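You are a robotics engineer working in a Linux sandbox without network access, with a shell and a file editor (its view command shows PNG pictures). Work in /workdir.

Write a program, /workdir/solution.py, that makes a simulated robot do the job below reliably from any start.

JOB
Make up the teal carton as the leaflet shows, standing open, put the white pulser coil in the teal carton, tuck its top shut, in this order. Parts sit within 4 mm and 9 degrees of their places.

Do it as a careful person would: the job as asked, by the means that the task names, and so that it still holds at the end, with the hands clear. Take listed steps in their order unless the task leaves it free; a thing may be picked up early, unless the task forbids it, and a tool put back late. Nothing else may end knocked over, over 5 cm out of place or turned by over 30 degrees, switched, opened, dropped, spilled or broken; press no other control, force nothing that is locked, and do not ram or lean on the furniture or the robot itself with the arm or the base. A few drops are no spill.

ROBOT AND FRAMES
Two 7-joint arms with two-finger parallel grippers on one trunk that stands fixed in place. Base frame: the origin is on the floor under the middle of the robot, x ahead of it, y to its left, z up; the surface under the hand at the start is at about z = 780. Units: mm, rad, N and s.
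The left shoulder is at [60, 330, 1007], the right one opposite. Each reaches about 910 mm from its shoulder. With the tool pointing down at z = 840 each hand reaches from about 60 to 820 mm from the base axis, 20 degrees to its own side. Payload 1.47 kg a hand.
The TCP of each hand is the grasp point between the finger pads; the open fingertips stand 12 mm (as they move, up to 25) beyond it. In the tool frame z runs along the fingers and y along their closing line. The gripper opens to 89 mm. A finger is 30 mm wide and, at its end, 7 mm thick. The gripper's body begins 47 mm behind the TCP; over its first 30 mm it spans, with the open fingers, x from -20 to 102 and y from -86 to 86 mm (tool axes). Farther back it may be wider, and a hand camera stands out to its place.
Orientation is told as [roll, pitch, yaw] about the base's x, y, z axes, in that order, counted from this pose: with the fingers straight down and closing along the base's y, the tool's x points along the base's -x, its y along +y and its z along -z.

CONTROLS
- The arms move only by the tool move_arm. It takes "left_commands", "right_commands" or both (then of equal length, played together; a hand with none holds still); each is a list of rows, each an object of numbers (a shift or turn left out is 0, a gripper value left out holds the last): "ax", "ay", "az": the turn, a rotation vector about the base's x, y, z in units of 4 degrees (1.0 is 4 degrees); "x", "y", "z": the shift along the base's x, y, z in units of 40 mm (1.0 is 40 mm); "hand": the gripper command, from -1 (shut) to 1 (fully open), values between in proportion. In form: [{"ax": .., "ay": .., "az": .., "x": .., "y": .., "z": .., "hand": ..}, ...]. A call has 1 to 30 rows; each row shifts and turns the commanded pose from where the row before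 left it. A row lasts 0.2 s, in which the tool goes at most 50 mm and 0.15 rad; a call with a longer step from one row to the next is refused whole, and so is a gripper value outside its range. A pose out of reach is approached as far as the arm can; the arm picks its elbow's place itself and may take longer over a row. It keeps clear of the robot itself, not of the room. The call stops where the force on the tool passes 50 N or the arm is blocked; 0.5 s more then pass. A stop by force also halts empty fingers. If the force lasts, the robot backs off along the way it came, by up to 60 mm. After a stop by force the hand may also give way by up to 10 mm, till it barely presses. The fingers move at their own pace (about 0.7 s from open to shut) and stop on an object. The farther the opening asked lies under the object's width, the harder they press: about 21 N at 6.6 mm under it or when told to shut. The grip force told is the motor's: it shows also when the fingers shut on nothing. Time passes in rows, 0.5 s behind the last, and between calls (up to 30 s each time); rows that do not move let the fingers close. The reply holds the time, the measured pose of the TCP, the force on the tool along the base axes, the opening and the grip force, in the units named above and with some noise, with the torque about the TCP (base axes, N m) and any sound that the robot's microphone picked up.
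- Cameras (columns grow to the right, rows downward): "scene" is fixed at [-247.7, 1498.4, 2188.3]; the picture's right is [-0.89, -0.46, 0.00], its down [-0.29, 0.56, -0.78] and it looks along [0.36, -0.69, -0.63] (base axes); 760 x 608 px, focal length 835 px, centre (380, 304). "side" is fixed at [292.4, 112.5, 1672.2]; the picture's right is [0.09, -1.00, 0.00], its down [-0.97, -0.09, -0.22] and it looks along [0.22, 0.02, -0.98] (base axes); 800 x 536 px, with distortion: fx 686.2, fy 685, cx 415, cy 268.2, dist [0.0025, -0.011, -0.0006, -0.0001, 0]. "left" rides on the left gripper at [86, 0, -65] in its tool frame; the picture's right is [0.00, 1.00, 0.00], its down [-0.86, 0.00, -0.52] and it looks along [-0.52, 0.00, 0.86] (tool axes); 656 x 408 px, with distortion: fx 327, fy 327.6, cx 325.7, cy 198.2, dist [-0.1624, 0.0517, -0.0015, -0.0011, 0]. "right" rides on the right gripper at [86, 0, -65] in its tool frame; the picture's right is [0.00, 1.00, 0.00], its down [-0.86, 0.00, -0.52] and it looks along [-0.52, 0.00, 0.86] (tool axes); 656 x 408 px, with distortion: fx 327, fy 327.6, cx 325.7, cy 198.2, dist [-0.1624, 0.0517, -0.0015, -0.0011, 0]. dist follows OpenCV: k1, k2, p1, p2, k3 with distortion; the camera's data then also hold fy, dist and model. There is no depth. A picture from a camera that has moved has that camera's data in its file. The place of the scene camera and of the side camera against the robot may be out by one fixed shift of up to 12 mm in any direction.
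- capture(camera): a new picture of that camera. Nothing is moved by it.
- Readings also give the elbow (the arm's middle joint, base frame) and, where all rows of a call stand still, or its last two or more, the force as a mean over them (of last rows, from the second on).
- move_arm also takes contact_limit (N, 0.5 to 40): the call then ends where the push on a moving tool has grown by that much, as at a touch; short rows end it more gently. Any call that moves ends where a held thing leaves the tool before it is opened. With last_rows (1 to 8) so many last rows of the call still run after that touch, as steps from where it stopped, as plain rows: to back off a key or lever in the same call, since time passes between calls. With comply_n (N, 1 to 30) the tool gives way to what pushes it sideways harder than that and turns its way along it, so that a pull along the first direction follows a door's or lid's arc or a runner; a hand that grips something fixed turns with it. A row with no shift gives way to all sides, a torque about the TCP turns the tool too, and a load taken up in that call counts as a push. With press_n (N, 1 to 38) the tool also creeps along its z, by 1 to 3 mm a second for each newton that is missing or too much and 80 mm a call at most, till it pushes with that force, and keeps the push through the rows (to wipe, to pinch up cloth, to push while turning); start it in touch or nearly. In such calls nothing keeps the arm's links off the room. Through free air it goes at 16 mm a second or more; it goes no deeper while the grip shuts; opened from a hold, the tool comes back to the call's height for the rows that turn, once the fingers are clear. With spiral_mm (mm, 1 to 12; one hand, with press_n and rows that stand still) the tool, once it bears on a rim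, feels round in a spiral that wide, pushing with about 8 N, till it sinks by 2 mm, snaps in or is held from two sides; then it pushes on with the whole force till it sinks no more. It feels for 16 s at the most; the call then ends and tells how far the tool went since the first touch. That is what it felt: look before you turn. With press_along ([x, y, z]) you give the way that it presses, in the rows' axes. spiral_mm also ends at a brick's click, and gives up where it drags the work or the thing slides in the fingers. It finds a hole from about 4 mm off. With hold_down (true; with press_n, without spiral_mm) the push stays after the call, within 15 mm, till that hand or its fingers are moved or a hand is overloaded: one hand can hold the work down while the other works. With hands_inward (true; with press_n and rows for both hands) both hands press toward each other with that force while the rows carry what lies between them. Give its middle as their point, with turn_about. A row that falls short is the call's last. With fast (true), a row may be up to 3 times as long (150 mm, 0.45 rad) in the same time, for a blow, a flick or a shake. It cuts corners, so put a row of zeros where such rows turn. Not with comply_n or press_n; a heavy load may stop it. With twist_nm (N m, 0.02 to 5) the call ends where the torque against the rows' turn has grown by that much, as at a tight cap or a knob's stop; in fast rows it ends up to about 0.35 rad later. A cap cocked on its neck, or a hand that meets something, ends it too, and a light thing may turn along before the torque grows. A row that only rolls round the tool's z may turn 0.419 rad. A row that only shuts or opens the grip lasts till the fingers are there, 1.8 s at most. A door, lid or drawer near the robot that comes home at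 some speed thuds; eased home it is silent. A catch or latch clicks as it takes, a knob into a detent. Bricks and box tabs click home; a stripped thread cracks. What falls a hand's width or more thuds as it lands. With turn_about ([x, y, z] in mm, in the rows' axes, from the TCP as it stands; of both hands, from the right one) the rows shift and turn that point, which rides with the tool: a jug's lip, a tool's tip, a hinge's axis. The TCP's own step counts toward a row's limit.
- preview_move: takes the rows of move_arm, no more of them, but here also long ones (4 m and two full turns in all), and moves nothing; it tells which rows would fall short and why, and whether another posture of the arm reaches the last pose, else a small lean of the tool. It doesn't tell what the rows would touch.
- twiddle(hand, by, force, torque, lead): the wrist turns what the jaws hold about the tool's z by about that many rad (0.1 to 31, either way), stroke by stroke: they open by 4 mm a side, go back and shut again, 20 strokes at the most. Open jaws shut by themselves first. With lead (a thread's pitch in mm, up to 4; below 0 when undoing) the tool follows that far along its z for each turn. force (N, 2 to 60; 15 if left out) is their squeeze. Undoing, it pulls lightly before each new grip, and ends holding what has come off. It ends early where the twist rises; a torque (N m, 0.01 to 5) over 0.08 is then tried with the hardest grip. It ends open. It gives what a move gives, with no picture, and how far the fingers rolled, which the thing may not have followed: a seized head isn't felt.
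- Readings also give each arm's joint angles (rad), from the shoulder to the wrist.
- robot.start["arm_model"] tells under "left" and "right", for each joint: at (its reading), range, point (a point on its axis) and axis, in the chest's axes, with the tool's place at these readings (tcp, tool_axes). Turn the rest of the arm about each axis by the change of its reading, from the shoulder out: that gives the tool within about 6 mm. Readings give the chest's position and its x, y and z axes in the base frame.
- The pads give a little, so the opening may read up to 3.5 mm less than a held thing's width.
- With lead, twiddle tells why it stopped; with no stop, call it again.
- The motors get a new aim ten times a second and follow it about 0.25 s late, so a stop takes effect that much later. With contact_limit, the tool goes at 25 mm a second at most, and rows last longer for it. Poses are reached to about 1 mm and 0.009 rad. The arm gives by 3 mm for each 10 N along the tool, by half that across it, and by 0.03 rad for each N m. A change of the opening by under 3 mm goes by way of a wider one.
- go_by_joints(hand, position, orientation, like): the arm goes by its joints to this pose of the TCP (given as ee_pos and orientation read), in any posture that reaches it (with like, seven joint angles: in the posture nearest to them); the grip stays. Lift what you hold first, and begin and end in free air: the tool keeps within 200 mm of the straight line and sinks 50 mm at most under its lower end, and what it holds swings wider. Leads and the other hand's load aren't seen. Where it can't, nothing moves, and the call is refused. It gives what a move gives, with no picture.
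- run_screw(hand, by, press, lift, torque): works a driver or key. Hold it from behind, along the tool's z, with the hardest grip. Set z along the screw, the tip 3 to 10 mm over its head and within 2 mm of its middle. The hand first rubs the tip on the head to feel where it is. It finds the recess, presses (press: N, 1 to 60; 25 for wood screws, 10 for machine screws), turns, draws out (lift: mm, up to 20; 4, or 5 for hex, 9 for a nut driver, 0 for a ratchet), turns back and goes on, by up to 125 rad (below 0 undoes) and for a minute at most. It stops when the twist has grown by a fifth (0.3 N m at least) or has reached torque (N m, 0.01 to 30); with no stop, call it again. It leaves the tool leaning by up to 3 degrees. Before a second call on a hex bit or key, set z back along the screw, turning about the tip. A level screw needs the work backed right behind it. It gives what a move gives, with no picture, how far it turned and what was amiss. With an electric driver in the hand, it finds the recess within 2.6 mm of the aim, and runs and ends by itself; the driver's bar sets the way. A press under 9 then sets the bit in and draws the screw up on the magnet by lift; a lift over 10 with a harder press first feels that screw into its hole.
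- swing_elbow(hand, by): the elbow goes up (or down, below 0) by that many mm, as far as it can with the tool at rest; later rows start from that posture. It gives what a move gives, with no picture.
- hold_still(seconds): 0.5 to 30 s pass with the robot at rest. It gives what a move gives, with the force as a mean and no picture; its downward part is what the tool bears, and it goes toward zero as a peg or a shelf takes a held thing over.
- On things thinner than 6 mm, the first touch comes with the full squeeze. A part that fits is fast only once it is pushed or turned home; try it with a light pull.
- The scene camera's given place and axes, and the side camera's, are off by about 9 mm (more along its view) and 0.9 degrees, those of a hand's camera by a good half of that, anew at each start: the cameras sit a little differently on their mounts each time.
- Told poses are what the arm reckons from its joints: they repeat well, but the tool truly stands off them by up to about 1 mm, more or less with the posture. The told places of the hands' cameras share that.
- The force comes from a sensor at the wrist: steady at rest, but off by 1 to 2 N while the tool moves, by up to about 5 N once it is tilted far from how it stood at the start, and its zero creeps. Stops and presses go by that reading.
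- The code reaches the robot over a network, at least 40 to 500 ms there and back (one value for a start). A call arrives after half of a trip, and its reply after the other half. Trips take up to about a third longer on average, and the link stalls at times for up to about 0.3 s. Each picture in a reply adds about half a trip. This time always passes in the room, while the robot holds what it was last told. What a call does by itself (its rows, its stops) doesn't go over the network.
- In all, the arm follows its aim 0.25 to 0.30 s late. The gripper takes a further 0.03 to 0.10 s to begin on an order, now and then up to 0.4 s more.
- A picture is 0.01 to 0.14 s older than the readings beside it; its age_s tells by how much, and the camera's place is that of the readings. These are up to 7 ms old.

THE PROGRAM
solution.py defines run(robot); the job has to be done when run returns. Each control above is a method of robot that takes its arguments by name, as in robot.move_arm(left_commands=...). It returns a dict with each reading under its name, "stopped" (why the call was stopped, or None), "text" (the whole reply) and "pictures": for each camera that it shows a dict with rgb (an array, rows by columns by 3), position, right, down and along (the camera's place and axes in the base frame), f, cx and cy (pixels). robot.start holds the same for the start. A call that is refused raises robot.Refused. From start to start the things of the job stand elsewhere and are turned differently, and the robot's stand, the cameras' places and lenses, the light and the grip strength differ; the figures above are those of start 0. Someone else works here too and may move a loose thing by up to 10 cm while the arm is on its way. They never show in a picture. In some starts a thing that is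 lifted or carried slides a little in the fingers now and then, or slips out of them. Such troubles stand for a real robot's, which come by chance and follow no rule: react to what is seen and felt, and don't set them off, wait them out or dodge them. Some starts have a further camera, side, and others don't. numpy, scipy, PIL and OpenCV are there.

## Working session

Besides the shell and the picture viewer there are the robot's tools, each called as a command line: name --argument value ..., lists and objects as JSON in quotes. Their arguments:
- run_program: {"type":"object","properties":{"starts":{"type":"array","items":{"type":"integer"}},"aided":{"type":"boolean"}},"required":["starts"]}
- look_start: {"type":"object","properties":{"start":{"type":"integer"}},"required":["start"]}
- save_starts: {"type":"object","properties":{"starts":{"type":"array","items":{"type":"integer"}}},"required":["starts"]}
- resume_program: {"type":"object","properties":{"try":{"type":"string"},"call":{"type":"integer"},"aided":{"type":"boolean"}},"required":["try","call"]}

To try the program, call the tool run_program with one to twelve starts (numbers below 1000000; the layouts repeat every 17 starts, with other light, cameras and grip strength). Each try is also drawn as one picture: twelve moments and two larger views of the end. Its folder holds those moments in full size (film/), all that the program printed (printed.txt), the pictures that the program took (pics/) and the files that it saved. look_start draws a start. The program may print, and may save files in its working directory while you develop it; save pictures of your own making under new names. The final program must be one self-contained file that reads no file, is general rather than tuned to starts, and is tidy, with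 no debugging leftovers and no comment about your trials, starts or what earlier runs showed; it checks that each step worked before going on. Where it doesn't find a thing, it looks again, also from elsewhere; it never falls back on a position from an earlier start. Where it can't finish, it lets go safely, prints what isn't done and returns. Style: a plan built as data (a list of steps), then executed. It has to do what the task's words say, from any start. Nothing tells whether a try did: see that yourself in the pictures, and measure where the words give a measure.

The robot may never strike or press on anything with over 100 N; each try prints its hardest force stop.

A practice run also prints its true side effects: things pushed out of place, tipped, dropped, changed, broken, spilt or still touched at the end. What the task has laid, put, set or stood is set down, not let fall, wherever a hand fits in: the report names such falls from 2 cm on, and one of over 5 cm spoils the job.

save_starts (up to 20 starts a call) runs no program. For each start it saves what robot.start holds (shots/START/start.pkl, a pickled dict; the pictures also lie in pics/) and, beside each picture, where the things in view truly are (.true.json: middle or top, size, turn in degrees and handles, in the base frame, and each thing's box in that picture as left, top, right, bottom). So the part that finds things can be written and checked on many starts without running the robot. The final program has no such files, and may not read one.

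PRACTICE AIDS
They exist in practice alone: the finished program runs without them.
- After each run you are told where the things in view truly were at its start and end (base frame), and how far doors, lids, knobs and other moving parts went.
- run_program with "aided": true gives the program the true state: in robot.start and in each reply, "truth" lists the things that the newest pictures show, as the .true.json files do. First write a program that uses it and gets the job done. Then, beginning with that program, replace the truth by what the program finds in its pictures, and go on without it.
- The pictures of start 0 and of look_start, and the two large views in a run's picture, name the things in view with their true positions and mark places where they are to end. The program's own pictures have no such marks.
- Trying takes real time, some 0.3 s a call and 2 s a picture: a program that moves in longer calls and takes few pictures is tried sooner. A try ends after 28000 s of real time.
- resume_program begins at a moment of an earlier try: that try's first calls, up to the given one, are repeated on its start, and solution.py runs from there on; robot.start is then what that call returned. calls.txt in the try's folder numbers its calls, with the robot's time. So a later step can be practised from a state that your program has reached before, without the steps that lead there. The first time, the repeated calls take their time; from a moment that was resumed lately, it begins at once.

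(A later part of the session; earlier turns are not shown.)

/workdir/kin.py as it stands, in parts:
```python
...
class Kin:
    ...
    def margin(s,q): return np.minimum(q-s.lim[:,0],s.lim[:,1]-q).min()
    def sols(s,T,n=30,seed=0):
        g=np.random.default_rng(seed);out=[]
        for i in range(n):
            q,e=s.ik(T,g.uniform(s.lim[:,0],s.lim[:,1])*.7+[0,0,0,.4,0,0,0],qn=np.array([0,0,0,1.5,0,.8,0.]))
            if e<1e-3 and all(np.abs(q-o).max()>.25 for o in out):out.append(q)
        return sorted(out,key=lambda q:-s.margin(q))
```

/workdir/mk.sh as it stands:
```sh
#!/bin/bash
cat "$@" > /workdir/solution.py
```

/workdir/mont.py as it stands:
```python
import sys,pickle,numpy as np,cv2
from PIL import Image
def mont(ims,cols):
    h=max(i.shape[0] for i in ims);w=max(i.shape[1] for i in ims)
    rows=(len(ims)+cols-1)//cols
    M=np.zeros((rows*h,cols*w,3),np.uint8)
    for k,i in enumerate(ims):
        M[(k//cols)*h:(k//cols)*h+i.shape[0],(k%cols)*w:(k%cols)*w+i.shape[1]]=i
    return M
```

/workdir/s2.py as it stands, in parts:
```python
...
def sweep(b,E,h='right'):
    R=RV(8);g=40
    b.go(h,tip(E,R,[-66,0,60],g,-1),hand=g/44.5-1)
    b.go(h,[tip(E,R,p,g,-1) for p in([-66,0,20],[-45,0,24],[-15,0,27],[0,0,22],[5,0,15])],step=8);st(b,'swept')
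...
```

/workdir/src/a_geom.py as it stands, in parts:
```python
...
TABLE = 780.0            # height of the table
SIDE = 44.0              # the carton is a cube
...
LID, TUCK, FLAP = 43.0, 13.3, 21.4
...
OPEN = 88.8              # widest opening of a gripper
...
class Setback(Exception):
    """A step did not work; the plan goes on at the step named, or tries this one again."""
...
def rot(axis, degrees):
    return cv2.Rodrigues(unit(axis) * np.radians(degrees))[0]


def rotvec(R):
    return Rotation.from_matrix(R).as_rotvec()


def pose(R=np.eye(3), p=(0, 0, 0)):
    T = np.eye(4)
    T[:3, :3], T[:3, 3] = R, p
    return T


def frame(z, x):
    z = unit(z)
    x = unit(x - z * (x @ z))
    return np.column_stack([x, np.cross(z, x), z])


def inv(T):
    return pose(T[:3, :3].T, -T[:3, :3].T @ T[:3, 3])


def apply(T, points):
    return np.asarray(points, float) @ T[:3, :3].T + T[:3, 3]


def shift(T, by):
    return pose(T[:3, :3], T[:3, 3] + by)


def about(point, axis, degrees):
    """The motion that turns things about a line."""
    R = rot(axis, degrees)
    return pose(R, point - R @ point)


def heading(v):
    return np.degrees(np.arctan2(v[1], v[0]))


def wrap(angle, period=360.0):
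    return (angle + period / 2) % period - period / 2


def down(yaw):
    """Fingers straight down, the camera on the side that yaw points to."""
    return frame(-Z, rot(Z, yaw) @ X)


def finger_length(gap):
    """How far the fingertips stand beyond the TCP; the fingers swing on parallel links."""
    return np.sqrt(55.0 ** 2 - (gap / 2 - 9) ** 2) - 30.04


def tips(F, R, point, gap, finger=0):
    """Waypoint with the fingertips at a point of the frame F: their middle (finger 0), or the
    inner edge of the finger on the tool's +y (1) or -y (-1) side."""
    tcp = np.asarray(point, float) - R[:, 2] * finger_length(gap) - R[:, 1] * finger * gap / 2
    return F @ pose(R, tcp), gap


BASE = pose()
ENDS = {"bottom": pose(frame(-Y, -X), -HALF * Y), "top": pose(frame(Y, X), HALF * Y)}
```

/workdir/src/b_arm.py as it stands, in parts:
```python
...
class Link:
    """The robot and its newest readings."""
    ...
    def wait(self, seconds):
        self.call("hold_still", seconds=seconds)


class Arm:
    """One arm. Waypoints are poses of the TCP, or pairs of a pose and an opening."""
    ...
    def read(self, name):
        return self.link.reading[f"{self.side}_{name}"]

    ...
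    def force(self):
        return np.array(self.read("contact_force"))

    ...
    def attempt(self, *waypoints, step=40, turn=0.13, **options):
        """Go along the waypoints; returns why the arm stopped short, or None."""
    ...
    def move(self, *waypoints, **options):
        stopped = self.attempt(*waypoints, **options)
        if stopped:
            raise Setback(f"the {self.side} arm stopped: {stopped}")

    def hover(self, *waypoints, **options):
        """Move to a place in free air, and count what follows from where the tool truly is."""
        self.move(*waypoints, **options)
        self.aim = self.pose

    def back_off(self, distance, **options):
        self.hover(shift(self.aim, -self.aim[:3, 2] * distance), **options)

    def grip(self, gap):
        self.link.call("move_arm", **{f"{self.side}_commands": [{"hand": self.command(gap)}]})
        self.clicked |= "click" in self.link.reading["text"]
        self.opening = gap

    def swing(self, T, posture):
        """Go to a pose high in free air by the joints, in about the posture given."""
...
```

```bash
cd /workdir && cat > t5.py <<'E'
import pickle;exec(open('src/a_geom.py').read())
from kin import Kin
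np.set_printoptions(precision=2,suppress=True,linewidth=150)
S=pickle.load(open('shots/0/start.pkl','rb'));KL=Kin(S,'left');KR=Kin(S,'right')
if __name__=='__main__':
  for K,h,p in((KL,'left',(520,150,920)),(KR,'right',(520,-20,920))):
    for hd in(180,90,0,-90):
        print(h,hd,[q.round(2).tolist() for q in K.sols(pose(down(hd),p),8)[:2]])
  import glob
  for i in range(17):
    s=pickle.load(open(f'shots/{i}/start.pkl','rb'));print(i,s['left_ee_pos'],s['right_ee_pos'],s['left_orientation'][2],s['left_joint angles'][6],s['right_joint angles'][6],s['chest position'],list(s['pictures']))
E
python3 t5.py
```

```text
left 180 [[2.25, -0.81, -1.57, 1.96, -0.85, 1.3, -2.17], [0.81, 0.79, -0.84, 1.28, -2.57, -1.32, -0.01]]
left 90 [[-1.5, -0.73, 1.61, 1.97, 0.78, 1.25, 1.39], [0.31, 0.13, 0.07, 2.03, -0.01, 0.99, 1.95]]
left 0 [[-1.52, -0.57, 1.71, 1.99, 0.63, 1.15, -0.08], [0.22, 0.13, 0.16, 2.03, -0.02, 0.99, 0.39]]
left -90 [[0.13, 0.13, 0.25, 2.03, -0.04, 0.99, -1.17], [0.92, 0.9, -1.11, 1.31, -2.35, -1.4, 1.42]]
right 180 [[0.07, 0.38, 0.6, 1.76, -0.24, 1.08, -2.39], [2.7, -0.97, -1.65, 1.69, -0.98, 1.44, -1.95]]
right 90 [[0.27, 0.34, 0.37, 1.76, -0.14, 1.06, -0.88], [-1.57, -0.72, 1.88, 1.72, 0.72, 1.26, -1.44]]
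right 0 [[0.44, 0.33, 0.18, 1.76, -0.07, 1.06, 0.64], [-1.54, -0.82, 1.77, 1.71, 0.83, 1.33, 0.07]]
right -90 [[-1.52, -0.93, 1.68, 1.7, 0.94, 1.41, 1.59]]
0 [414.5, 284.6, 1036.3] [459.4, -55.1, 1037.1] 0.0 -2.583 -2.538 [-0.0, 0.1, 1007.1] ['scene', 'right', 'left', 'side']
1 [363.8, 146.5, 1092.2] [368.5, -134.0, 1127.9] 0.0 -2.421 -2.426 [0.2, 0.1, 1006.8] ['scene', 'right', 'left', 'side']
2 [398.3, 236.3, 1037.2] [379.1, -99.4, 1092.2] 0.004 -2.351 -2.47 [-0.0, 0.2, 1007.0] ['scene', 'right', 'left', 'side']
3 [355.2, 164.6, 1105.0] [381.2, -89.3, 1135.6] 0.0 -2.426 -2.482 [0.0, 0.1, 1007.1] ['scene', 'right', 'left', 'side']
4 [407.3, 430.4, 1030.7] [386.0, -66.6, 1124.6] 0.0 2.763 -2.463 [-0.1, -0.0, 1006.8] ['scene', 'right', 'left', 'side']
5 [369.6, 278.2, 1089.0] [450.7, -105.2, 1053.0] 0.0 -2.335 -2.62 [-0.1, 0.0, 1007.0] ['scene', 'right', 'left', 'side']
6 [428.1, 345.4, 1113.1] [461.0, -40.4, 1129.3] 0.0 2.691 -2.501 [0.1, 0.0, 1006.9] ['scene', 'right', 'left', 'side']
7 [412.6, 209.5, 1085.7] [370.8, -125.9, 1089.6] 0.0 -2.3 -2.445 [-0.1, 0.1, 1007.0] ['scene', 'right', 'left', 'side']
8 [444.2, 129.0, 1032.9] [438.8, -253.9, 1043.9] 0.0 -2.604 -2.356 [0.0, 0.2, 1006.9] ['scene', 'right', 'left', 'side']
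9 [472.7, 366.5, 1043.2] [462.2, -17.1, 1054.3] 0.0 2.868 -2.466 [-0.0, -0.1, 1007.1] ['scene', 'right', 'left', 'side']
10 [386.0, 254.3, 1108.8] [462.4, -22.7, 1127.4] -0.002 -2.74 -2.468 [0.2, -0.0, 1007.0] ['scene', 'right', 'left', 'side']
11 [450.2, 456.5, 1027.0] [500.0, -24.5, 1060.7] 0.0 2.681 -2.477 [0.1, 0.1, 1006.9] ['scene', 'right', 'left', 'side']
12 [391.5, 245.9, 1072.2] [438.8, -146.8, 1055.1] -0.002 -2.346 -2.471 [-0.2, 0.0, 1007.1] ['scene', 'right', 'left', 'side']
13 [388.9, 251.0, 1058.7] [509.9, -98.0, 1042.8] 0.0 -2.34 -2.637 [0.1, -0.2, 1007.0] ['scene', 'right', 'left', 'side']
14 [415.4, 204.0, 1074.2] [375.2, -110.7, 1097.9] 0.0 -2.379 -2.442 [-0.1, -0.1, 1007.1] ['scene', 'right', 'left', 'side']
15 [415.0, 204.6, 1064.7] [421.7, -191.6, 1065.8] 0.0 -2.712 -2.426 [-0.1, -0.1, 1007.0] ['scene', 'right', 'left', 'side']
16 [421.0, 192.4, 1056.7] [372.4, -121.3, 1070.6] 0.0 -2.587 -2.433 [0.1, 0.2, 1007.0] ['scene', 'right', 'left', 'side']
```

```bash
cd /workdir && cat > x_job.py <<'E'
np.set_printoptions(precision=1,suppress=True,linewidth=150)
import pickle
SHORT={'side panel':'S','top lid':'TL','top tuck':'TT','bottom lid':'BL','bottom tuck':'BT','bottom label-side dust flap':'BD2','bottom far-side dust flap':'BD1','top label-side dust flap':'TD2','top far-side dust flap':'TD1','white pulser coil':'coil','blank rest':'rest'}
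def parts(T):
    o={}
    for t in T or []:
        n=SHORT.get(t['name'])
        if t['name']=='teal carton':n='C' if 'centre' in t else 'G'
        if n:o[n]=t
    return o
def true_pose(p):
    S=np.radians(p['S']['now'] if 'S' in p else 90);s,c=22*np.sin(S),22*np.cos(S)
    KP={'BL':(s,-22.5,c),'TL':(-s,22.5,-c),'BD1':(0,-21.55,22),'BD2':(0,-21.55,-22),'TD1':(0,21.55,22),'TD2':(0,21.55,-22)}
    n=[k for k in KP if k in p]
    if len(n)<3:return None
    A=np.array([KP[k] for k in n],float);B=np.array([p[k]['pivot'] for k in n],float)
    A2=list(A-A.mean(0));B2=list(B-B.mean(0))
    R=Rotation.align_vectors(B2,A2)[0].as_matrix()
    for k in n:
        ax=np.array(p[k]['axis']);m=Z if k[1]=='L' else np.array([s,0,c])/22
        A2.append(m*60);B2.append(ax*60*np.sign(ax@R@m))
    R=Rotation.align_vectors(B2,A2)[0].as_matrix()
    return pose(R,B.mean(0)-R@A.mean(0))
def holder_grip(pitch,tip):
    return tips(BASE,rot(X,-pitch)@frame(-Z,Y),tip,SIDE)[0]
GRIP=holder_grip(15,(0,-3,-4));STEADY=holder_grip(26,(0,-3,9))
OVER=frame(-Z,-X)
def across(lean): return frame(rot(Y,lean)@-Z,Y)
PICKING=[0.3,0.15,0.05,2.0,0.0,1.0,1.95];WORKING=[0.7,0.2,0,1.6,0,1.3,0.5]
class J:
    def __init__(s,robot):
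        s.link=Link(robot);s.left=Arm(s.link,'left');s.right=Arm(s.link,'right');s.n=0
    def see(s,arm,tag,keys=''):
        r=s.link.robot.capture(camera=arm.side);p=parts(r['truth']);s.n+=1
        pickle.dump(dict(pic=r['pictures'][arm.side],truth=r['truth'],left=s.left.pose,right=s.right.pose,side=arm.side,gaps=(s.left.gap,s.right.gap)),open(f"d_{int(s.link.reading['clock']*10):04d}_{tag}.pkl",'wb'))
        if keys:print(tag,' '.join(f"{k}={p[k]['now']:.0f}" for k in keys.split() if k in p),'g',s.left.gap,s.right.gap,'Fz',s.right.force[2])
        s.p=p;return true_pose(p)
    def survey(s):
        t=parts(s.link.reading['truth']);g=t['G'];R=rot(Z,g['yaw']+180);p=np.array(g['top'])+R@[-22,20.55,0];p[2]=TABLE
        s.W=W=pose(R,p);c=np.array(t['coil']['centre']);s.coil=c
        best=-1e9
        for x in range(480,580,10):
            for y in range(-100,111,10):
                q=np.array([x,y,790]);d=min(np.linalg.norm(q-c)-90,np.linalg.norm(q-p)-110,y-(p[1]-340+140),10)-.03*np.linalg.norm(q-[520,p[1]-120,790])
                if d>best:best,s.spot=d,np.array([x,y,TABLE])
        print('spot',s.spot,best)
        s.right.hover(pose(down(180),(430,p[1]-200,1020)));s.see(s.right,'overview')
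        s.right.swing(pose(down(0),(400,-300,1100)),WORKING)
        h=heading(W[:3,1])
        def view(hd,lean,spin):
            R=rot(Z,hd)@rot(Y,lean)@rot(X,spin)@down(0);return pose(R,p+[0,0,18]-R@[25,0,115])
        s.left.swing(shift(view(-90,0,0),[-50,0,100]),PICKING[:6]+[-1.2])
        for i,v in enumerate(((-90,-18,0),(0,-15,0),(h,15,0),(h,-15,0))):
            s.left.hover(view(*v));s.see(s.left,f'blank{i}')
    def open(s):
        a,W=s.left,s.W
        def near(x,z,lean): return tips(W,rot(Y,-lean)@down(90),(x,0,z),OPEN,-1)
        def mid(x,z,lean,gap):
            R=rot(Y,-lean)@down(90);return tips(W,R,np.array([x,0,z])+10.5*R[:,2],gap)
        a.hover(near(-48,110,12),near(-48,40,12));s.see(a,'blankclose')
        a.move(near(-48,8,12),near(-40,8,12),step=5)
        a.move(near(-40,8,3.5),near(-40,10,-2.5),turn=.03)
        a.grip(37)
        a.attempt(mid(26,58.5,8,37),step=30,turn=.1)
        a.attempt(mid(18.8,54.6,22,37),step=10)
        s.link.wait(1)
        a.move(mid(19,50,22,48),mid(17,46,20,58),mid(14,44,12,68),mid(14,44,0,76),step=10,turn=.05)
        s.link.wait(1)
        K=W@pose(p=(14,0,39))
        a.hover((shift(K@GRIP,[0,0,30]),76),shift(K@GRIP,[0,0,70]));s.K=s.see(a,'tube','S')
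    def take(s):
        a=s.left;K=pose(s.W[:3,:3],s.K[:3,3])
        a.move(shift(K@GRIP,[0,0,25]),K@GRIP,step=15);a.grip(38)
        a.move(shift(a.aim,[0,0,40]),step=10);s.see(a,'lifted','S')
        s.station=Ks=pose(rot(Z,12)@rot(X,-90),s.spot+[0,0,170])
        a.hover(shift(a.aim,[0,0,50]),Ks@GRIP);s.see(a,'held')
    def nominal(s): return s.left.pose@inv(GRIP)
    def square(s):
        w,h=s.right,s.left
        N=s.nominal();E=N@ENDS['bottom']
        w.hover(tips(E,OVER,(3,0,130),60),tips(E,OVER,(3,0,75),60));K=s.see(w,'station0','S')
        w.hover(tips(E,across(-10),(10,0,80),60));s.see(w,'station1')
        w.hover(tips(E,across(20),(0,10,80),60));s.see(w,'station2')
        w.hover(tips(E,rot(Y,-20)@OVER,(0,0,80),60));s.see(w,'station3')
        w.hover(tips(E,OVER,(3,0,75),60))
        for i in range(3):
            N=s.nominal();D=inv(N)@K;print('off',D[:3,3],np.degrees(rotvec(D[:3,:3])))
            E=shift(N,N[:3,:3]@(D[:3,3]*[0,1,1]))@ENDS['bottom']
            w.move(tips(E,OVER,(0,0,30),60),tips(E,OVER,(0,0,-8),60),step=15)
            w.grip(43);h.grip(52)
            w.move(tips(N@ENDS['bottom'],OVER,(0,0,-8),44)[0],step=2)
            h.grip(38);w.grip(58)
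            w.hover(tips(E,OVER,(3,0,75),58),step=20);K=s.see(w,'squared','S')
            if abs(s.p['S']['now']-90)<1.5:break
        s.K=K;D=inv(s.nominal())@K;print('off',D[:3,3],np.degrees(rotvec(D[:3,:3])))
    def dust(s,end,wide=58):
        w=s.right;E=s.K@ENDS[end];e=end[0].upper()
        w.hover(tips(E,OVER,(3,0,60),wide))
        if wide>60:
            w.move(tips(E,OVER,(3,0,0),wide),step=15);w.move(tips(E,OVER,(3,0,3),56),tips(E,OVER,(3,0,9),44),step=1)
        else:w.move(tips(E,OVER,(3,0,9),wide),step=15)
        w.move(*[tips(E,OVER,(3,0,9),g) for g in(40,32,24,16,8)]) if wide>60 else w.grip(8)
        w.move(tips(E,OVER,(3,0,2),8),tips(E,OVER,(3,0,-2.5),8),step=4)
        s.link.wait(3)
        w.hover(tips(E,OVER,(3,0,75),8),step=15);return s.see(w,end+'dust',f'{e}D1 {e}D2 {e}L S')
    def prefold(s,end):
        w=s.right;E=s.K@ENDS[end];e=end[0].upper();hinge=np.array([-22,0,.5])
        w.hover(tips(E,across(0),(-22,0,75),16))
        w.move(tips(E,across(0),hinge+45*Z,16),step=10);w.grip(6.5)
        path=[]
        for lid,lean,aside,back in((-12,8,6,2),(-25,15,6,2),(-38,22,6,2),(-50,27,5,2),(-61,30,3,2)):
            R=across(lean);path.append(tips(E,R,hinge+rot(Y,lid)@Z*LID-R@[0,aside,back],6.5,-1))
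        w.move(*path,step=5);w.grip(16)
        w.back_off(50,step=8);s.see(w,end+'prefold',f'{e}L {e}T')
    def close(s,end):
        w=s.right;E=s.K@ENDS[end];e=end[0].upper()
        def go(*stops,step): w.move(*[tips(E,across(l),(x,0,z),g,f) for l,x,z,g,f in stops],step=step,turn=.08)
        go((15,14,55,78,1),step=25);w.aim=w.pose;go((15,14,3,78,1),step=8);go((15,14,3,30.5,1),step=3)
        go((13,-4,22,30.5,-1),(11,1,16.5,30.5,-1),(10,5,11.5,30.5,-1),(10,5.5,11.5,18,-1),step=4);s.see(w,end+'V',f'{e}L {e}T S')
        w.clicked=False;log=''
        for x in np.arange(23,18,-.45):
            go((10,x,8.5,18,1),(10,x,7,18,1),step=2)
            go((10,26,8,18,1),(5,8,5.6,18,-1),step=2);F=w.force[2]
            p=parts(s.link.robot.capture(camera='right')['truth']);log+=f" {x:.1f}:{p[e+'L']['now']:.0f}/{p[e+'T']['now'] if e+'T' in p else 0:.0f}/{F}"
            if not w.clicked and F<1:go((0,9,2,18,-1),step=2)
            if w.clicked:break
            go((10,26,9.5,18,1),step=3)
        print(log,w.clicked)
        go((0,8,75,18,-1),step=15);s.see(w,end+'shut',f'{e}L {e}T S')
        if not w.clicked:raise Setback('no click')
    def flip(s):
        h,w=s.left,s.right;s.grip=inv(s.K)@h.pose
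        s.up=pose(rot(Z,12)@frame(Y,-X),s.spot+[0,0,170])
        w.hover(shift(w.aim,[0,-120,50]))
        h.hover(h.aim@pose(rot(Z,90)),s.up@s.grip)
        w.hover(tips(s.up@ENDS['top'],across(0),(-22,0,85),16));s.K=s.see(w,'flipped','S BL');s.grip=inv(s.K)@h.pose
    def stand(s):
        h=s.left;K=shift(s.up,[0,0,23-170]);T=K@about(np.array([0,-23,-22.]),X,-11)@s.grip
        print('pitch',np.degrees(np.arcsin(-T[2,2])))
        s.right.hover(tips(s.up@ENDS['top'],OVER,(0,40,90),16))
        h.hover(shift(T,[0,0,25]));h.move(shift(T,[0,0,5]),step=10)
        h.attempt(shift(T,[0,0,-5]),step=1,contact_limit=2.5);print('down',(h.pose-T)[:3,3],h.force)
        h.grip(62);h.back_off(45,step=15);s.see(h,'stoodleft');h.hover(shift(h.aim,-h.aim[:3,2]*90+[0,0,30]))
        s.right.hover(tips(K@ENDS['top'],OVER,(0,0,70),16));s.K=s.see(s.right,'stood','TL TT TD1 TD2 BL');s.diff(K)
    def diff(s,K): D=inv(K)@s.K;print('  moved',D[:3,3],np.degrees(rotvec(D[:3,:3])))
    def spread(s):
        w=s.right;K=s.K;E=K@ENDS['top']
        w.move(tips(E,OVER,(0,0,5),16),step=15)
        w.move(*[tips(E,OVER,(0,0,5),g) for g in(22,28,34,40,46,52)]);s.see(w,'spreading','TD1 TD2');s.link.wait(1)
        w.hover(tips(E,OVER,(0,0,25),40),tips(E,OVER,(0,0,70),40),step=10);s.K=s.see(w,'spread','TD1 TD2 TL TT');s.diff(K)
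    def coil_in(s):
        w=s.right;c=s.coil*[1,1,0]+[0,0,TABLE]
        for i in range(3):
            w.hover(shift(w.aim,[0,0,20]),tips(BASE,down(0),c+[0,0,110],60));s.see(w,'coilfar');t=s.p['coil'];c=np.array(t['centre'])*[1,1,0]+[0,0,TABLE]
            R=down(wrap(t['yaw']+90,180))
            w.hover(tips(BASE,R,c+[0,0,50],60));s.see(w,'coilnear')
            w.attempt(tips(BASE,R,c+[0,0,9],60),step=10,contact_limit=4);s.see(w,'coilat')
            if np.linalg.norm((s.p['coil']['centre']-c)[:2])<3:break
        w.grip(14);print('coil gap',w.gap);E=s.K@ENDS['top']
        w.hover(shift(w.aim,[0,0,30]),shift(w.aim,[0,0,105]),tips(E,OVER,(0,0,65),22.7)[0]);s.see(w,'coilheld','TD1');print(s.p.get('coil'))
        w.hover(tips(E,OVER,(0,0,30),22.7)[0],step=15)
        print(w.attempt(tips(E,OVER,(0,0,-7),22.7)[0],step=4,contact_limit=3),w.force);s.see(w,'coilin','TD1 TD2')
        w.grip(27);print(s.link.reading['text'][-100:]);K=s.K
        w.hover(tips(E,OVER,(0,0,20),27),tips(E,OVER,(0,0,70),27),step=8);s.K=s.see(w,'coilput','TD1 TD2');s.diff(K);print(s.p.get('coil'),s.p.get('G'))
    def steady(s):
        h=s.left;T=s.K@STEADY;K=s.K
        h.hover((shift(T,-T[:3,2]*50),62));s.see(h,'steadyleft');h.move(T,step=10);h.grip(40);print('steady',h.gap,h.force)
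        s.K=s.see(s.right,'steadied');s.diff(K)
def run(robot):
    s=J(robot)
    s.survey();s.open();s.take();s.square();s.dust('bottom');s.prefold('bottom');s.close('bottom');s.flip();s.prefold('top');s.stand();s.spread();s.coil_in()
    K=s.K;s.K=s.dust('top',84);s.diff(K);s.steady();s.close('top')
    s.left.grip(62);s.left.back_off(60);s.see(s.left,'endleft','TL BL');print(s.p.get('coil'),s.p.get('G'))
E
./mk.sh src/a_geom.py src/b_arm.py x_job.py; python3 -c "
exec(open('solution.py').read())
print(GRIP.round(2));print(across(10));print(rot(Z,12)@frame(Y,-X)); print(down(90))"
```

```text
[[ 0.   1.   0.   0. ]
 [ 1.   0.  -0.3  3.1]
 [-0.3  0.  -1.  18.6]
 [ 0.   0.   0.   1. ]]
[[ 0.   1.  -0.2]
 [ 1.   0.   0. ]
 [ 0.  -0.2 -1. ]]
[[-1.   0.  -0.2]
 [-0.2  0.   1. ]
 [ 0.   1.   0. ]]
[[ 0.  1. -0.]
 [ 1. -0. -0.]
 [ 0.  0. -1.]]
```

run_program --starts '[2]' --aided true

```text
start 2: the program crashed; ended at 231 s after 153 calls; force stops 0; side effects: white coil is still touched; picture: runs/037_start2/film.png
truly, at the start (base frame, mm): white pulser coil middle [539.0, -125.0, 790.0], turned 17.0 degrees; teal carton top [524.0, 102.0, 819.0], turned 158.0 degrees; top lid middle [508.0, 179.0, 802.0], turned to 0.0 degrees (shut 90.0, open 0.0); top tuck middle [518.0, 204.0, 802.0], turned to 0.0 degrees (shut 90.0, open 0.0); carton panel middle [491.0, 137.0, 802.0], turned to 6.0 degrees (shut 0.0, open 90.0); side panel middle [491.0, 137.0, 799.0], turned to 6.0 degrees (shut 0.0, open 90.0); bottom label-side dust flap middle [478.0, 108.0, 799.0], turned to -0.0 degrees (shut 90.0, open 0.0); top far-side dust flap middle [543.0, 151.0, 800.0], turned to 0.0 degrees (shut 90.0, open 0.0); back box flap middle [565.0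, -244.0, 915.0], turned to -18.0 degrees (shut 90.0, open -18.0); carton panel middle [532.0, 121.0, 800.0], turned to 6.0 degrees (shut 0.0, open 90.0); blank rest middle [514.0, 128.0, 789.0], turned -112.0 degrees; left box flap middle [456.0, -330.0, 912.0], turned to -18.0 degrees (shut 90.0, open -18.0); bottom far-side dust flap middle [521.0, 91.0, 799.0], turned to 0.0 degrees (shut 90.0, open 0.0); bottom lid middle [515.0, 80.0, 796.0], turned to -0.0 degrees (shut 90.0, open 0.0); bottom tuck middle [505.0, 54.0, 796.0], turned to -0.0 degrees (shut 90.0, open 0.0); sealed carton middle [495.0, -283.0, 850.0], turned 0.0 degrees
truly, at the end (base frame, mm): teal carton middle [492.0, 45.0, 803.0], turned -87.0 degrees; white pulser coil middle [518.0, 39.0, 826.0], turned 97.0 degrees; teal carton top [514.0, 46.0, 782.0], turned -87.0 degrees; top lid middle [548.0, 51.0, 844.0], turned to -28.9 degrees (shut 90.0, open 0.0); top far-side dust flap middle [516.0, 59.0, 823.0], turned to 100.1 degrees (shut 90.0, open 0.0); top tuck middle [553.0, 51.0, 867.0], turned to 72.1 degrees (shut 90.0, open 0.0); top label-side dust flap middle [516.0, 15.0, 823.0], turned to -95.0 degrees (shut 90.0, open 0.0); side panel middle [515.0, 25.0, 803.0], turned to 94.6 degrees (shut 0.0, open 90.0); carton panel middle [536.0, 51.0, 802.0], turned to 94.6 degrees (shut 0.0, open 90.0); carton panel middle [513.0, 70.0, 803.0], turned to 94.7 degrees (shut 0.0, open 90.0); bottom label-side dust flap middle [515.0, 37.0, 783.0], turned to 99.8 degrees (shut 90.0, open 0.0); bottom lid middle [514.0, 46.0, 780.0], turned to 90.1 degrees (shut 90.0, open 0.0); bottom far-side dust flap middle [513.0, 59.0, 781.0], turned to 89.6 degrees (shut 90.0, open 0.0); bottom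 tuck middle [542.0, 47.0, 781.0], turned to 13.0 degrees (shut 90.0, open 0.0); blank rest middle [515.0, 128.0, 789.0], turned -112.0 degrees; carton leaflet middle [735.0, -29.0, 913.0], turned -90.0 degrees
truly, parts that move: top lid turns from 90 (shut) to 0 (open) degrees: 0 at the start, -59 to 0.2 on the way, -28.9 at the end; top tuck turns from 90 (shut) to 0 (open) degrees: 0 at the start, 0 to 77.4 on the way, 72.1 at the end; carton panel turns from 0 (shut) to 90 (open) degrees: 6 at the start, 6 to 6 on the way, 6 at the end; side panel turns from 0 (shut) to 90 (open) degrees: 6 at the start, 6 to 132.1 on the way, 94.6 at the end; bottom label-side dust flap turns from 90 (shut) to 0 (open) degrees: -0 at the start, -0 to 99.9 on the way, 99.8 at the end; top far-side dust flap turns from 90 (shut) to 0 (open) degrees: 0 at the start, 0 to 100.1 on the way, 100.1 at the end; back box flap turns from 90 (shut) to -18 (open) degrees: -18 at the start, -18 to -18 on the way, -18 at the end; carton panel turns from 0 (shut) to 90 (open) degrees: 6 at the start, 6 to 6 on the way, 6 at the end
10. 780.] 9.978849197994926
tube S=86 g 75.9 88.8 Fz 0.1
lifted S=90 g 45.9 88.8 Fz 0.2
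station0 S=89 g 45.9 59.9 Fz 0.3
off [-0.8  0.4 -1.2] [ 0.1  0.5 -0.7]
squared S=90 g 45.6 58.1 Fz -0.1
off [-0.6 -1.9  0.1] [ 0.2  0.2 -0.3]
bottomdust BD1=57 BD2=100 BL=-0 S=90 g 45.6 8.1 Fz -0.5
bottomprefold BL=-31 BT=72 g 45.6 16.5 Fz -0.1
bottomV BL=68 BT=83 S=90 g 45.6 18.4 Fz -0.1
 23.0:79/77/-0.6 22.6:84/69/-0.1 22.1:84/68/-0.5 21.7:84/67/-0.1 21.2:85/66/0.1 20.8:85/66/-0.1 20.3:85/65/-0.4 19.9:90/1/-0.3 True
bottomshut BL=90 BT=1 S=90 g 45.6 18.4 Fz -0.3
flipped S=90 BL=90 g 45.6 16.5 Fz 0.1
topprefold TL=-31 TT=72 g 45.6 15.9 Fz -0.5
pitch 26.156463177973333
down [ 0.1 -0.1 -0.4] [0.7 0.2 0.7]
stood TL=-30 TT=72 TD1=0 TD2=-0 BL=90 g 61.6 15.9 Fz -0.1
  moved [-0.8  0.5 -1.2] [ 0.1 -2.3  0.1]
spreading TD1=57 TD2=-95 g 61.6 51.6 Fz -0.4
spread TD1=28 TD2=-95 TL=-29 TT=72 g 61.6 39.2 Fz -0.2
  moved [ 2.   0.  20.1] [-0.1 -2.1 -0.1]
coil gap 22.7
coilheld TD1=28 g 61.6 22.7 Fz 0.0
{'name': 'white pulser coil', 'centre': [516.0, 29.0, 896.0], 'size': [38.0, 24.0, 20.0], 'yaw': 98.0, 'tilt': 0, 'foot_top_z': [886.0, 906.0]}
stopped in row 9 (right hand): the force on the tool changed by as much as was asked; the commanded pose now lies on the row's line, as far along as the tool got [ 0.  -0.1  0.6]
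coilin TD1=100 TD2=-95 g 61.6 22.7 Fz 0.6

chest position: [-0.0, 0.2, 1007.0]
chest axes: [[1.0, 0.0, 0.0], [0.0, 1.0, 0.0], [0.0, 0.0, 1.0]]
coilput TD1=100 TD2=-95 g 61.6 27.3 Fz -0.4
  moved [-0.2 -0.  10.1] [ 0.1 -1.7  0.1]
{'name': 'white pulser coil', 'centre': [517.0, 30.0, 827.0], 'size': [38.0, 24.0, 20.0], 'yaw': 99.0, 'tilt': 41, 'foot_top_z': [807.0, 847.0]} {'name': 'teal carton', 'top': [514.0, 37.0, 783.0], 'size': [42.0, 42.0], 'yaw': -84.0}
Traceback (most recent call last):
  File "solution.py", line 391, in run
    K=s.K;s.K=s.dust('top',84);s.diff(K);s.steady();s.close('top')
              ~~~~~~^^^^^^^^^^
  File "solution.py", line 322, in dust
    w.move(tips(E,OVER,(3,0,2),8),tips(E,OVER,(3,0,-2.5),8),step=4)
    ~~~~~~^^^^^^^^^^^^^^^^^^^^^^^^^^^^^^^^^^^^^^^^^^^^^^^^^^^^^^^^^
  File "solution.py", line 197, in move
    raise Setback(f"the {self.side} arm stopped: {stopped}")
<run_path>.Setback: the right arm stopped: it fell short
```

```bash
cd /workdir
cat > dv.py <<'E'
#!/usr/bin/env python3
# dv.py run scale cols tags...  -> v/a.png   (views saved by the dev overlay); env CROP=x0,y0,x1,y1
import sys,glob,os
from mont import *
sc=float(sys.argv[2]);cols=int(sys.argv[3]);ims=[]
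for pat in sys.argv[1].split(','):
  for run in sorted(glob.glob(f'runs/{pat}*')):
    for n in sys.argv[4:]:
        for f in sorted(glob.glob(f'{run}/d_*_{n}.pkl')):
            im=np.array(pickle.load(open(f,'rb'))['pic']['rgb'])
            if os.environ.get('CROP'):x0,y0,x1,y1=map(int,os.environ['CROP'].split(','));im=im[y0:y1,x0:x1]
            im=cv2.resize(im,None,fx=sc,fy=sc,interpolation=cv2.INTER_CUBIC if sc>1 else cv2.INTER_AREA)
            cv2.putText(im,run[5:]+os.path.basename(f)[1:-4],(4,14),0,.45,(255,255,0),1);ims.append(im)
Image.fromarray(mont(ims,cols)).save('v/a.png');print(len(ims))
E
chmod +x dv.py; ls runs/037_start2 | tr '\n' ' '; CROP=130,30,530,400 ./dv.py 037 1 3 stoodleft stood spreading spread bottomV bottomshut
```

```text
calls.txt d_0014_overview.pkl d_0094_blank0.pkl d_0131_blank1.pkl d_0161_blank2.pkl d_0181_blank3.pkl d_0201_blankclose.pkl d_0383_tube.pkl d_0439_lifted.pkl d_0479_held.pkl d_0512_station0.pkl d_0548_station1.pkl d_0569_station2.pkl d_0603_station3.pkl d_0717_squared.pkl d_0828_bottomdust.pkl d_0955_bottomprefold.pkl d_1047_bottomV.pkl d_1550_bottomshut.pkl d_1643_flipped.pkl d_1741_topprefold.pkl d_1859_stoodleft.pkl d_1893_stood.pkl d_1936_spreading.pkl d_1979_spread.pkl d_2000_coilfar.pkl d_2030_coilnear.pkl d_2057_coilat.pkl d_2108_coilheld.pkl d_2150_coilin.pkl d_2193_coilput.pkl film film.png pics printed.txt solution.py 6
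```

View /workdir/v/a.png

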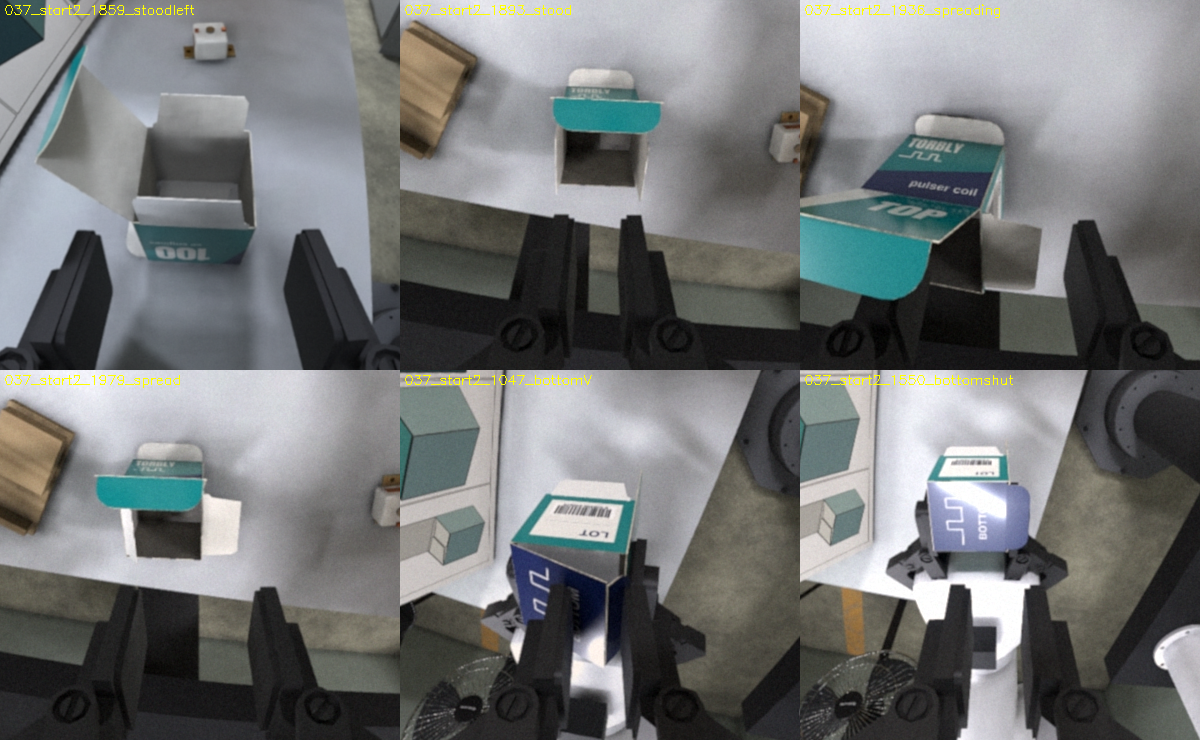

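```bash
cd /workdir
python3 - <<'E'
s=open('x_job.py').read()
s=s.replace("w.move(tips(E,OVER,(0,0,30),60),tips(E,OVER,(0,0,-8),60),step=15)","w.move(tips(E,OVER,(0,0,30),60),tips(E,OVER,(0,0,-8),44)[0],step=15)")
s=s.replace("""((-12,8,6,2),(-25,15,6,2),(-38,22,6,2),(-50,27,5,2),(-61,30,3,2)):""","""((-12,8,6,2),(-25,15,6,2),(-38,22,6,2),(-50,27,5,2),(-61,30,3,2))+(((-72,20,3,0),(-85,8,3,0),(-72,20,3,0),(-58,30,3,2)) if end=='top' else ()):""")
s=s.replace("""        go((15,14,55,78,1),step=25);w.aim=w.pose;go((15,14,3,78,1),step=8);go((15,14,3,30.5,1),step=3)
""","""        def feel(a,b):
            go(a,step=10);st=w.attempt(tips(E,across(10),(b[0],0,b[1]),18,1),step=.5,contact_limit=3)
            p=apply(inv(E)@w.pose,(0,9,finger_length(18)));print('feel',p,w.force,bool(st));return p
        go((10,20,40,18,1),step=25);w.aim=w.pose
        E=E@pose(p=(0,0,feel((10,20,4,18,1),(20,-4))[2]-.4))
        go((10,20,3,18,1),(10,26,3,18,1),step=5)
        E=E@pose(p=(feel((10,26,-1.8,18,1),(18,-1.8))[0]-22.5,0,0))
        go((10,25,-1,18,1),(10,25,20,18,1),(12,14,55,18,1),step=10)
        go((12,14,55,86,1),step=25);w.grip(86);go((12,14,3,86,1),step=8);go((15,14,3,30.5,1),step=3)
""")
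s=s.replace("np.arange(23,18,-.45)","np.arange(22,18.5,-.35)")
s=s.replace("""    def coil_in(s):
        w=s.right;c=""","""    def sweep(s,lean=35):
        w=s.right;E=s.K@ENDS['top']
        def corner(l,y,z,side):
            R=rot(X,-l)@across(0);return tips(E,R,np.array([2,y,z])-side*15*R[:,0],8)
        w.hover(corner(lean,-10,60,1),corner(lean,-28,32,1),step=20)
        w.move(corner(lean,-28,16,1),step=6);s.see(w,'hook','TD1 TD2')
        w.move(corner(lean,-18,13,1),corner(lean,-11,7,1),corner(lean,-8,-1.5,1),step=3);s.link.wait(2);s.see(w,'hooked','TD1 TD2')
        w.move(corner(lean,-8,30,1),corner(0,26,35,-1),corner(0,26,14,-1),step=15)
        w.move(corner(0,16,11,-1),corner(0,8,6,-1),corner(0,-10,5,-1),corner(0,-12,-.5,-1),step=3);s.link.wait(2);s.see(w,'swept','TD1 TD2')
        w.hover(tips(E,across(0),(0,0,70),16),step=15);s.see(w,'topdust','TD1 TD2 TL')
    def coil_in(s):
        w=s.right;c=""")
s=s.replace("R=down(wrap(t['yaw']+90,180))","R=down(wrap(t['yaw']+90+45,180)-45)")
s=s.replace("tips(E,OVER,(0,0,65),22.7)[0])","tips(E,across(0),(0,0,65),22.7)[0])").replace("tips(E,OVER,(0,0,30),22.7)","tips(E,across(0),(0,0,30),22.7)").replace("tips(E,OVER,(0,0,-7),22.7)","tips(E,across(0),(0,0,-7),22.7)").replace("tips(E,OVER,(0,0,20),27),tips(E,OVER,(0,0,70),27)","tips(E,across(0),(0,0,20),27),tips(E,across(0),(0,0,70),27)")
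s=s.replace("print(s.link.reading['text'][-100:]);","").replace("'coilin','TD1 TD2'","'coilin','TD1 TD2 TL TT'").replace("'coilput','TD1 TD2'","'coilput','TD1 TD2 TL TT'")
s=s.replace("s.right.hover(tips(s.up@ENDS['top'],OVER,(0,40,90),16))","s.right.hover(tips(s.up@ENDS['top'],across(0),(0,60,80),16))").replace("s.right.hover(tips(K@ENDS['top'],OVER,(0,0,70),16))","s.right.hover(tips(K@ENDS['top'],across(0),(0,0,70),16))")
s=s.replace("s.stand();s.spread();s.coil_in()","s.stand();s.coil_in()").replace("K=s.K;s.K=s.dust('top',84);s.diff(K);s.steady();","s.steady();s.sweep();")
s=s.replace("y-(p[1]-340+140)","y-(p[1]-340+170)")
open('x_job.py','w').write(s)
E
./mk.sh src/a_geom.py src/b_arm.py x_job.py
cat > t6.py <<'E'
from t5 import *
def across(lean): return frame(rot(Y,lean)@-Z,Y)
for x in (470,530,590):
  for y in(-100,0,100):
    K=pose(rot(Z,12)@frame(Y,-X),(x,y,803));E=K@ENDS['top'];o=''
    q=KR.ik(tips(E,across(0),(0,0,60),8)[0],[.5,.4,0.2,1.6,0,1,2.],qn=np.array([.5,.4,0.2,1.6,0,1,2.]))[0]
    for R in(across(0),across(15),rot(X,-20)@across(0),rot(X,-40)@across(0)):
        q,e=KR.ik(tips(E,R,(0,-20,10),8)[0],q);o+=f' | e{e:.3f} m{KR.margin(q):.2f} q6 {q[5]:.2f} q7 {q[6]:.2f}'
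    print(x,y,o)
E
python3 t6.py
```

```text
470 -100  | e0.000 m0.99 q6 0.81 q7 1.93 | e0.000 m0.73 q6 0.44 q7 2.12 | e0.000 m0.91 q6 0.74 q7 1.41 | e0.000 m0.91 q6 0.91 q7 0.95
470 0  | e0.000 m0.93 q6 0.88 q7 2.13 | e0.000 m0.70 q6 0.54 q7 2.36 | e0.000 m1.07 q6 0.68 q7 1.67 | e0.000 m1.01 q6 0.72 q7 1.14
470 100  | e0.000 m0.78 q6 1.00 q7 2.27 | e0.000 m0.57 q6 0.67 q7 2.48 | e0.000 m1.12 q6 0.68 q7 1.94 | e0.000 m1.18 q6 0.54 q7 1.42
530 -100  | e0.000 m1.17 q6 0.87 q7 1.88 | e0.000 m0.92 q6 0.48 q7 2.03 | e0.000 m1.12 q6 0.80 q7 1.44 | e0.000 m1.13 q6 0.92 q7 1.04
530 0  | e0.000 m0.99 q6 0.95 q7 2.06 | e0.000 m0.82 q6 0.58 q7 2.24 | e0.000 m1.29 q6 0.76 q7 1.69 | e0.000 m1.22 q6 0.75 q7 1.25
530 100  | e0.000 m0.87 q6 1.10 q7 2.19 | e0.000 m0.70 q6 0.72 q7 2.36 | e0.000 m1.14 q6 0.79 q7 1.91 | e0.000 m1.40 q6 0.64 q7 1.49
590 -100  | e0.000 m1.21 q6 0.95 q7 1.84 | e0.000 m1.11 q6 0.53 q7 1.95 | e0.000 m1.37 q6 0.88 q7 1.49 | e0.000 m1.37 q6 0.95 q7 1.15
590 0  | e0.000 m1.06 q6 1.06 q7 2.00 | e0.000 m0.92 q6 0.64 q7 2.13 | e0.000 m1.35 q6 0.87 q7 1.70 | e0.000 m1.41 q6 0.83 q7 1.35
590 100  | e0.000 m0.94 q6 1.25 q7 2.11 | e0.000 m0.81 q6 0.79 q7 2.25 | e0.000 m1.17 q6 0.93 q7 1.89 | e0.000 m1.26 q6 0.77 q7 1.55
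```

run_program --starts '[2]' --aided true

```text
start 2: the program ran to its end; ended at 268 s after 171 calls; force stops 0; side effects: none; picture: runs/038_start2/film.png
truly, at the start (base frame, mm): white pulser coil middle [539.0, -125.0, 790.0], turned 17.0 degrees; teal carton top [524.0, 102.0, 819.0], turned 158.0 degrees; top lid middle [508.0, 179.0, 802.0], turned to 0.0 degrees (shut 90.0, open 0.0); top tuck middle [518.0, 204.0, 802.0], turned to 0.0 degrees (shut 90.0, open 0.0); carton panel middle [491.0, 137.0, 802.0], turned to 6.0 degrees (shut 0.0, open 90.0); side panel middle [491.0, 137.0, 799.0], turned to 6.0 degrees (shut 0.0, open 90.0); bottom label-side dust flap middle [478.0, 108.0, 799.0], turned to -0.0 degrees (shut 90.0, open 0.0); top far-side dust flap middle [543.0, 151.0, 800.0], turned to 0.0 degrees (shut 90.0, open 0.0); back box flap middle [565.0, -244.0, 915.0], turned to -18.0 degrees (shut 90.0, open -18.0); carton panel middle [532.0, 121.0, 800.0], turned to 6.0 degrees (shut 0.0, open 90.0); blank rest middle [514.0, 128.0, 789.0], turned -112.0 degrees; left box flap middle [456.0, -330.0, 912.0], turned to -18.0 degrees (shut 90.0, open -18.0); bottom far-side dust flap middle [521.0, 91.0, 799.0], turned to 0.0 degrees (shut 90.0, open 0.0); bottom lid middle [515.0, 80.0, 796.0], turned to -0.0 degrees (shut 90.0, open 0.0); bottom tuck middle [505.0, 54.0, 796.0], turned to -0.0 degrees (shut 90.0, open 0.0); sealed carton middle [495.0, -283.0, 850.0], turned 0.0 degrees
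truly, at the end (base frame, mm): teal carton middle [500.0, 4.0, 803.0], turned -80.0 degrees; white pulser coil middle [522.0, 12.0, 792.0], turned 14.0 degrees; teal carton top [522.0, 8.0, 783.0], turned -80.0 degrees; blank rest middle [512.0, 128.0, 789.0], turned -111.0 degrees; carton panel middle [518.0, 30.0, 803.0], turned to 89.9 degrees (shut 0.0, open 90.0); top far-side dust flap middle [521.0, 19.0, 825.0], turned to 89.2 degrees (shut 90.0, open 0.0); top lid middle [522.0, 8.0, 826.0], turned to 89.5 degrees (shut 90.0, open 0.0); top tuck middle [495.0, 3.0, 825.0], turned to 17.2 degrees (shut 90.0, open 0.0); bottom far-side dust flap middle [519.0, 19.0, 781.0], turned to 89.2 degrees (shut 90.0, open 0.0); carton panel middle [544.0, 12.0, 803.0], turned to 89.9 degrees (shut 0.0, open 90.0); bottom tuck middle [543.0, 12.0, 787.0], turned to 95.0 degrees (shut 90.0, open 0.0); bottom lid middle [522.0, 8.0, 780.0], turned to 90.0 degrees (shut 90.0, open 0.0); bottom label-side dust flap middle [525.0, -3.0, 781.0], turned to 89.2 degrees (shut 90.0, open 0.0); side panel middle [526.0, -14.0, 803.0], turned to 89.9 degrees (shut 0.0, open 90.0); carton leaflet middle [735.0, -29.0, 913.0], turned -90.0 degrees; back box flap middle [565.0, -244.0, 915.0], turned to -18.0 degrees (shut 90.0, open -18.0)
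truly, parts that move: top lid turns from 90 (shut) to 0 (open) degrees: 0 at the start, -80.8 to 89.5 on the way, 89.5 at the end; top tuck turns from 90 (shut) to 0 (open) degrees: 0 at the start, 0 to 91.9 on the way, 17.2 at the end; carton panel turns from 0 (shut) to 90 (open) degrees: 6 at the start, 6 to 6 on the way, 6 at the end; side panel turns from 0 (shut) to 90 (open) degrees: 6 at the start, 6 to 133.3 on the way, 89.9 at the end; bottom label-side dust flap turns from 90 (shut) to 0 (open) degrees: -0 at the start, -0 to 100 on the way, 89.2 at the end; top far-side dust flap turns from 90 (shut) to 0 (open) degrees: 0 at the start, 0 to 99.2 on the way, 89.2 at the end; back box flap turns from 90 (shut) to -18 (open) degrees: -18 at the start, -18 to -18 on the way, -18 at the end; carton panel turns from 0 (shut) to 90 (open) degrees: 6 at the start, 6 to 6 on the way, 6 at the end
spot [520.  10. 780.] 9.978849197994926
tube S=90 g 75.9 88.8 Fz 0.0
lifted S=89 g 45.9 88.8 Fz 0.2
station0 S=89 g 45.6 59.9 Fz 0.2
off [-0.7  0.4 -0.6] [-0.   0.2 -0.6]
squared S=90 g 45.6 58.1 Fz -0.2
off [-1.   0.9 -0.3] [ 0.1  0.1 -0.6]
bottomdust BD1=57 BD2=98 BL=-0 S=90 g 45.6 7.6 Fz 0.1
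bottomprefold BL=-27 BT=62 g 45.6 15.7 Fz -0.3
feel [19.6 -0.4 -0.1] [ 0.1 -0.1  0.8] True
feel [19.6 -0.1 -0.7] [-0.3 -0.1  2. ] True
bottomV BL=67 BT=84 S=90 g 45.6 18.1 Fz -0.2
 22.0:73/94/3.6 21.6:73/96/3.4 21.3:82/99/0.3 True
bottomshut BL=90 BT=99 S=90 g 45.6 18.1 Fz -1.0
flipped S=90 BL=90 g 45.6 15.9 Fz -0.3
topprefold TL=-48 TT=92 g 45.6 15.7 Fz -0.4
pitch 26.07185317920799
down [-0.2 -1.  -0.5] [0.2 0.4 0.8]
stood TL=-39 TT=92 TD1=0 TD2=-0 BL=90 g 61.6 15.7 Fz -0.2
  moved [-0.5  0.5 -1.6] [-0.  -2.2 -0. ]
coil gap 23.2
coilheld TD1=0 g 61.6 23.2 Fz 0.1
{'name': 'white pulser coil', 'centre': [521.0, 9.0, 896.0], 'size': [38.0, 24.0, 20.0], 'yaw': 10.0, 'tilt': 0, 'foot_top_z': [886.0, 907.0]}
None [ 0.3 -0.4 -0.5]
coilin TD1=0 TD2=-0 TL=-48 TT=92 g 61.6 23.2 Fz -0.5
coilput TD1=0 TD2=-0 TL=-54 TT=92 g 61.6 26.7 Fz -0.4
  moved [-1.1 -0.  -0.2] [-0.1  0.1  0.1]
{'name': 'white pulser coil', 'centre': [521.0, 12.0, 792.0], 'size': [38.0, 24.0, 20.0], 'yaw': 14.0, 'tilt': 0, 'foot_top_z': [781.0, 802.0]} {'name': 'teal carton', 'top': [522.0, 8.0, 783.0], 'size': [42.0, 42.0], 'yaw': -80.0}
steady 45.6 [0.3 0.5 0.2]
  moved [ 1.2  0.  -0.8] [-0.  -0.1  0. ]
hook TD1=0 TD2=-0 g 45.6 7.6 Fz -0.5
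hooked TD1=98 TD2=-0 g 45.6 7.6 Fz -1.1
swept TD1=28 TD2=95 g 45.6 7.6 Fz 0.0
topdust TD1=44 TD2=95 TL=-52 g 45.6 15.7 Fz -0.7
feel [20.6  0.1  0.4] [0.4 0.  0.7] True
feel [21.  -0.4 -1.8] [-1.2  0.1  0.3] True
topV TL=68 TT=92 S=90 g 45.6 18.1 Fz -0.1
 22.0:73/92/4.8 21.6:73/90/3.9 21.3:84/71/-0.1 True
topshut TL=89 TT=18 S=90 g 45.6 18.1 Fz -0.4
endleft TL=90 BL=90 g 61.6 18.1 Fz -0.1
{'name': 'white pulser coil', 'centre': [522.0, 12.0, 792.0], 'size': [38.0, 24.0, 20.0], 'yaw': 14.0, 'tilt': 0, 'foot_top_z': [781.0, 802.0]} {'name': 'teal carton', 'top': [522.0, 8.0, 783.0], 'size': [42.0, 42.0], 'yaw': -80.0}
```

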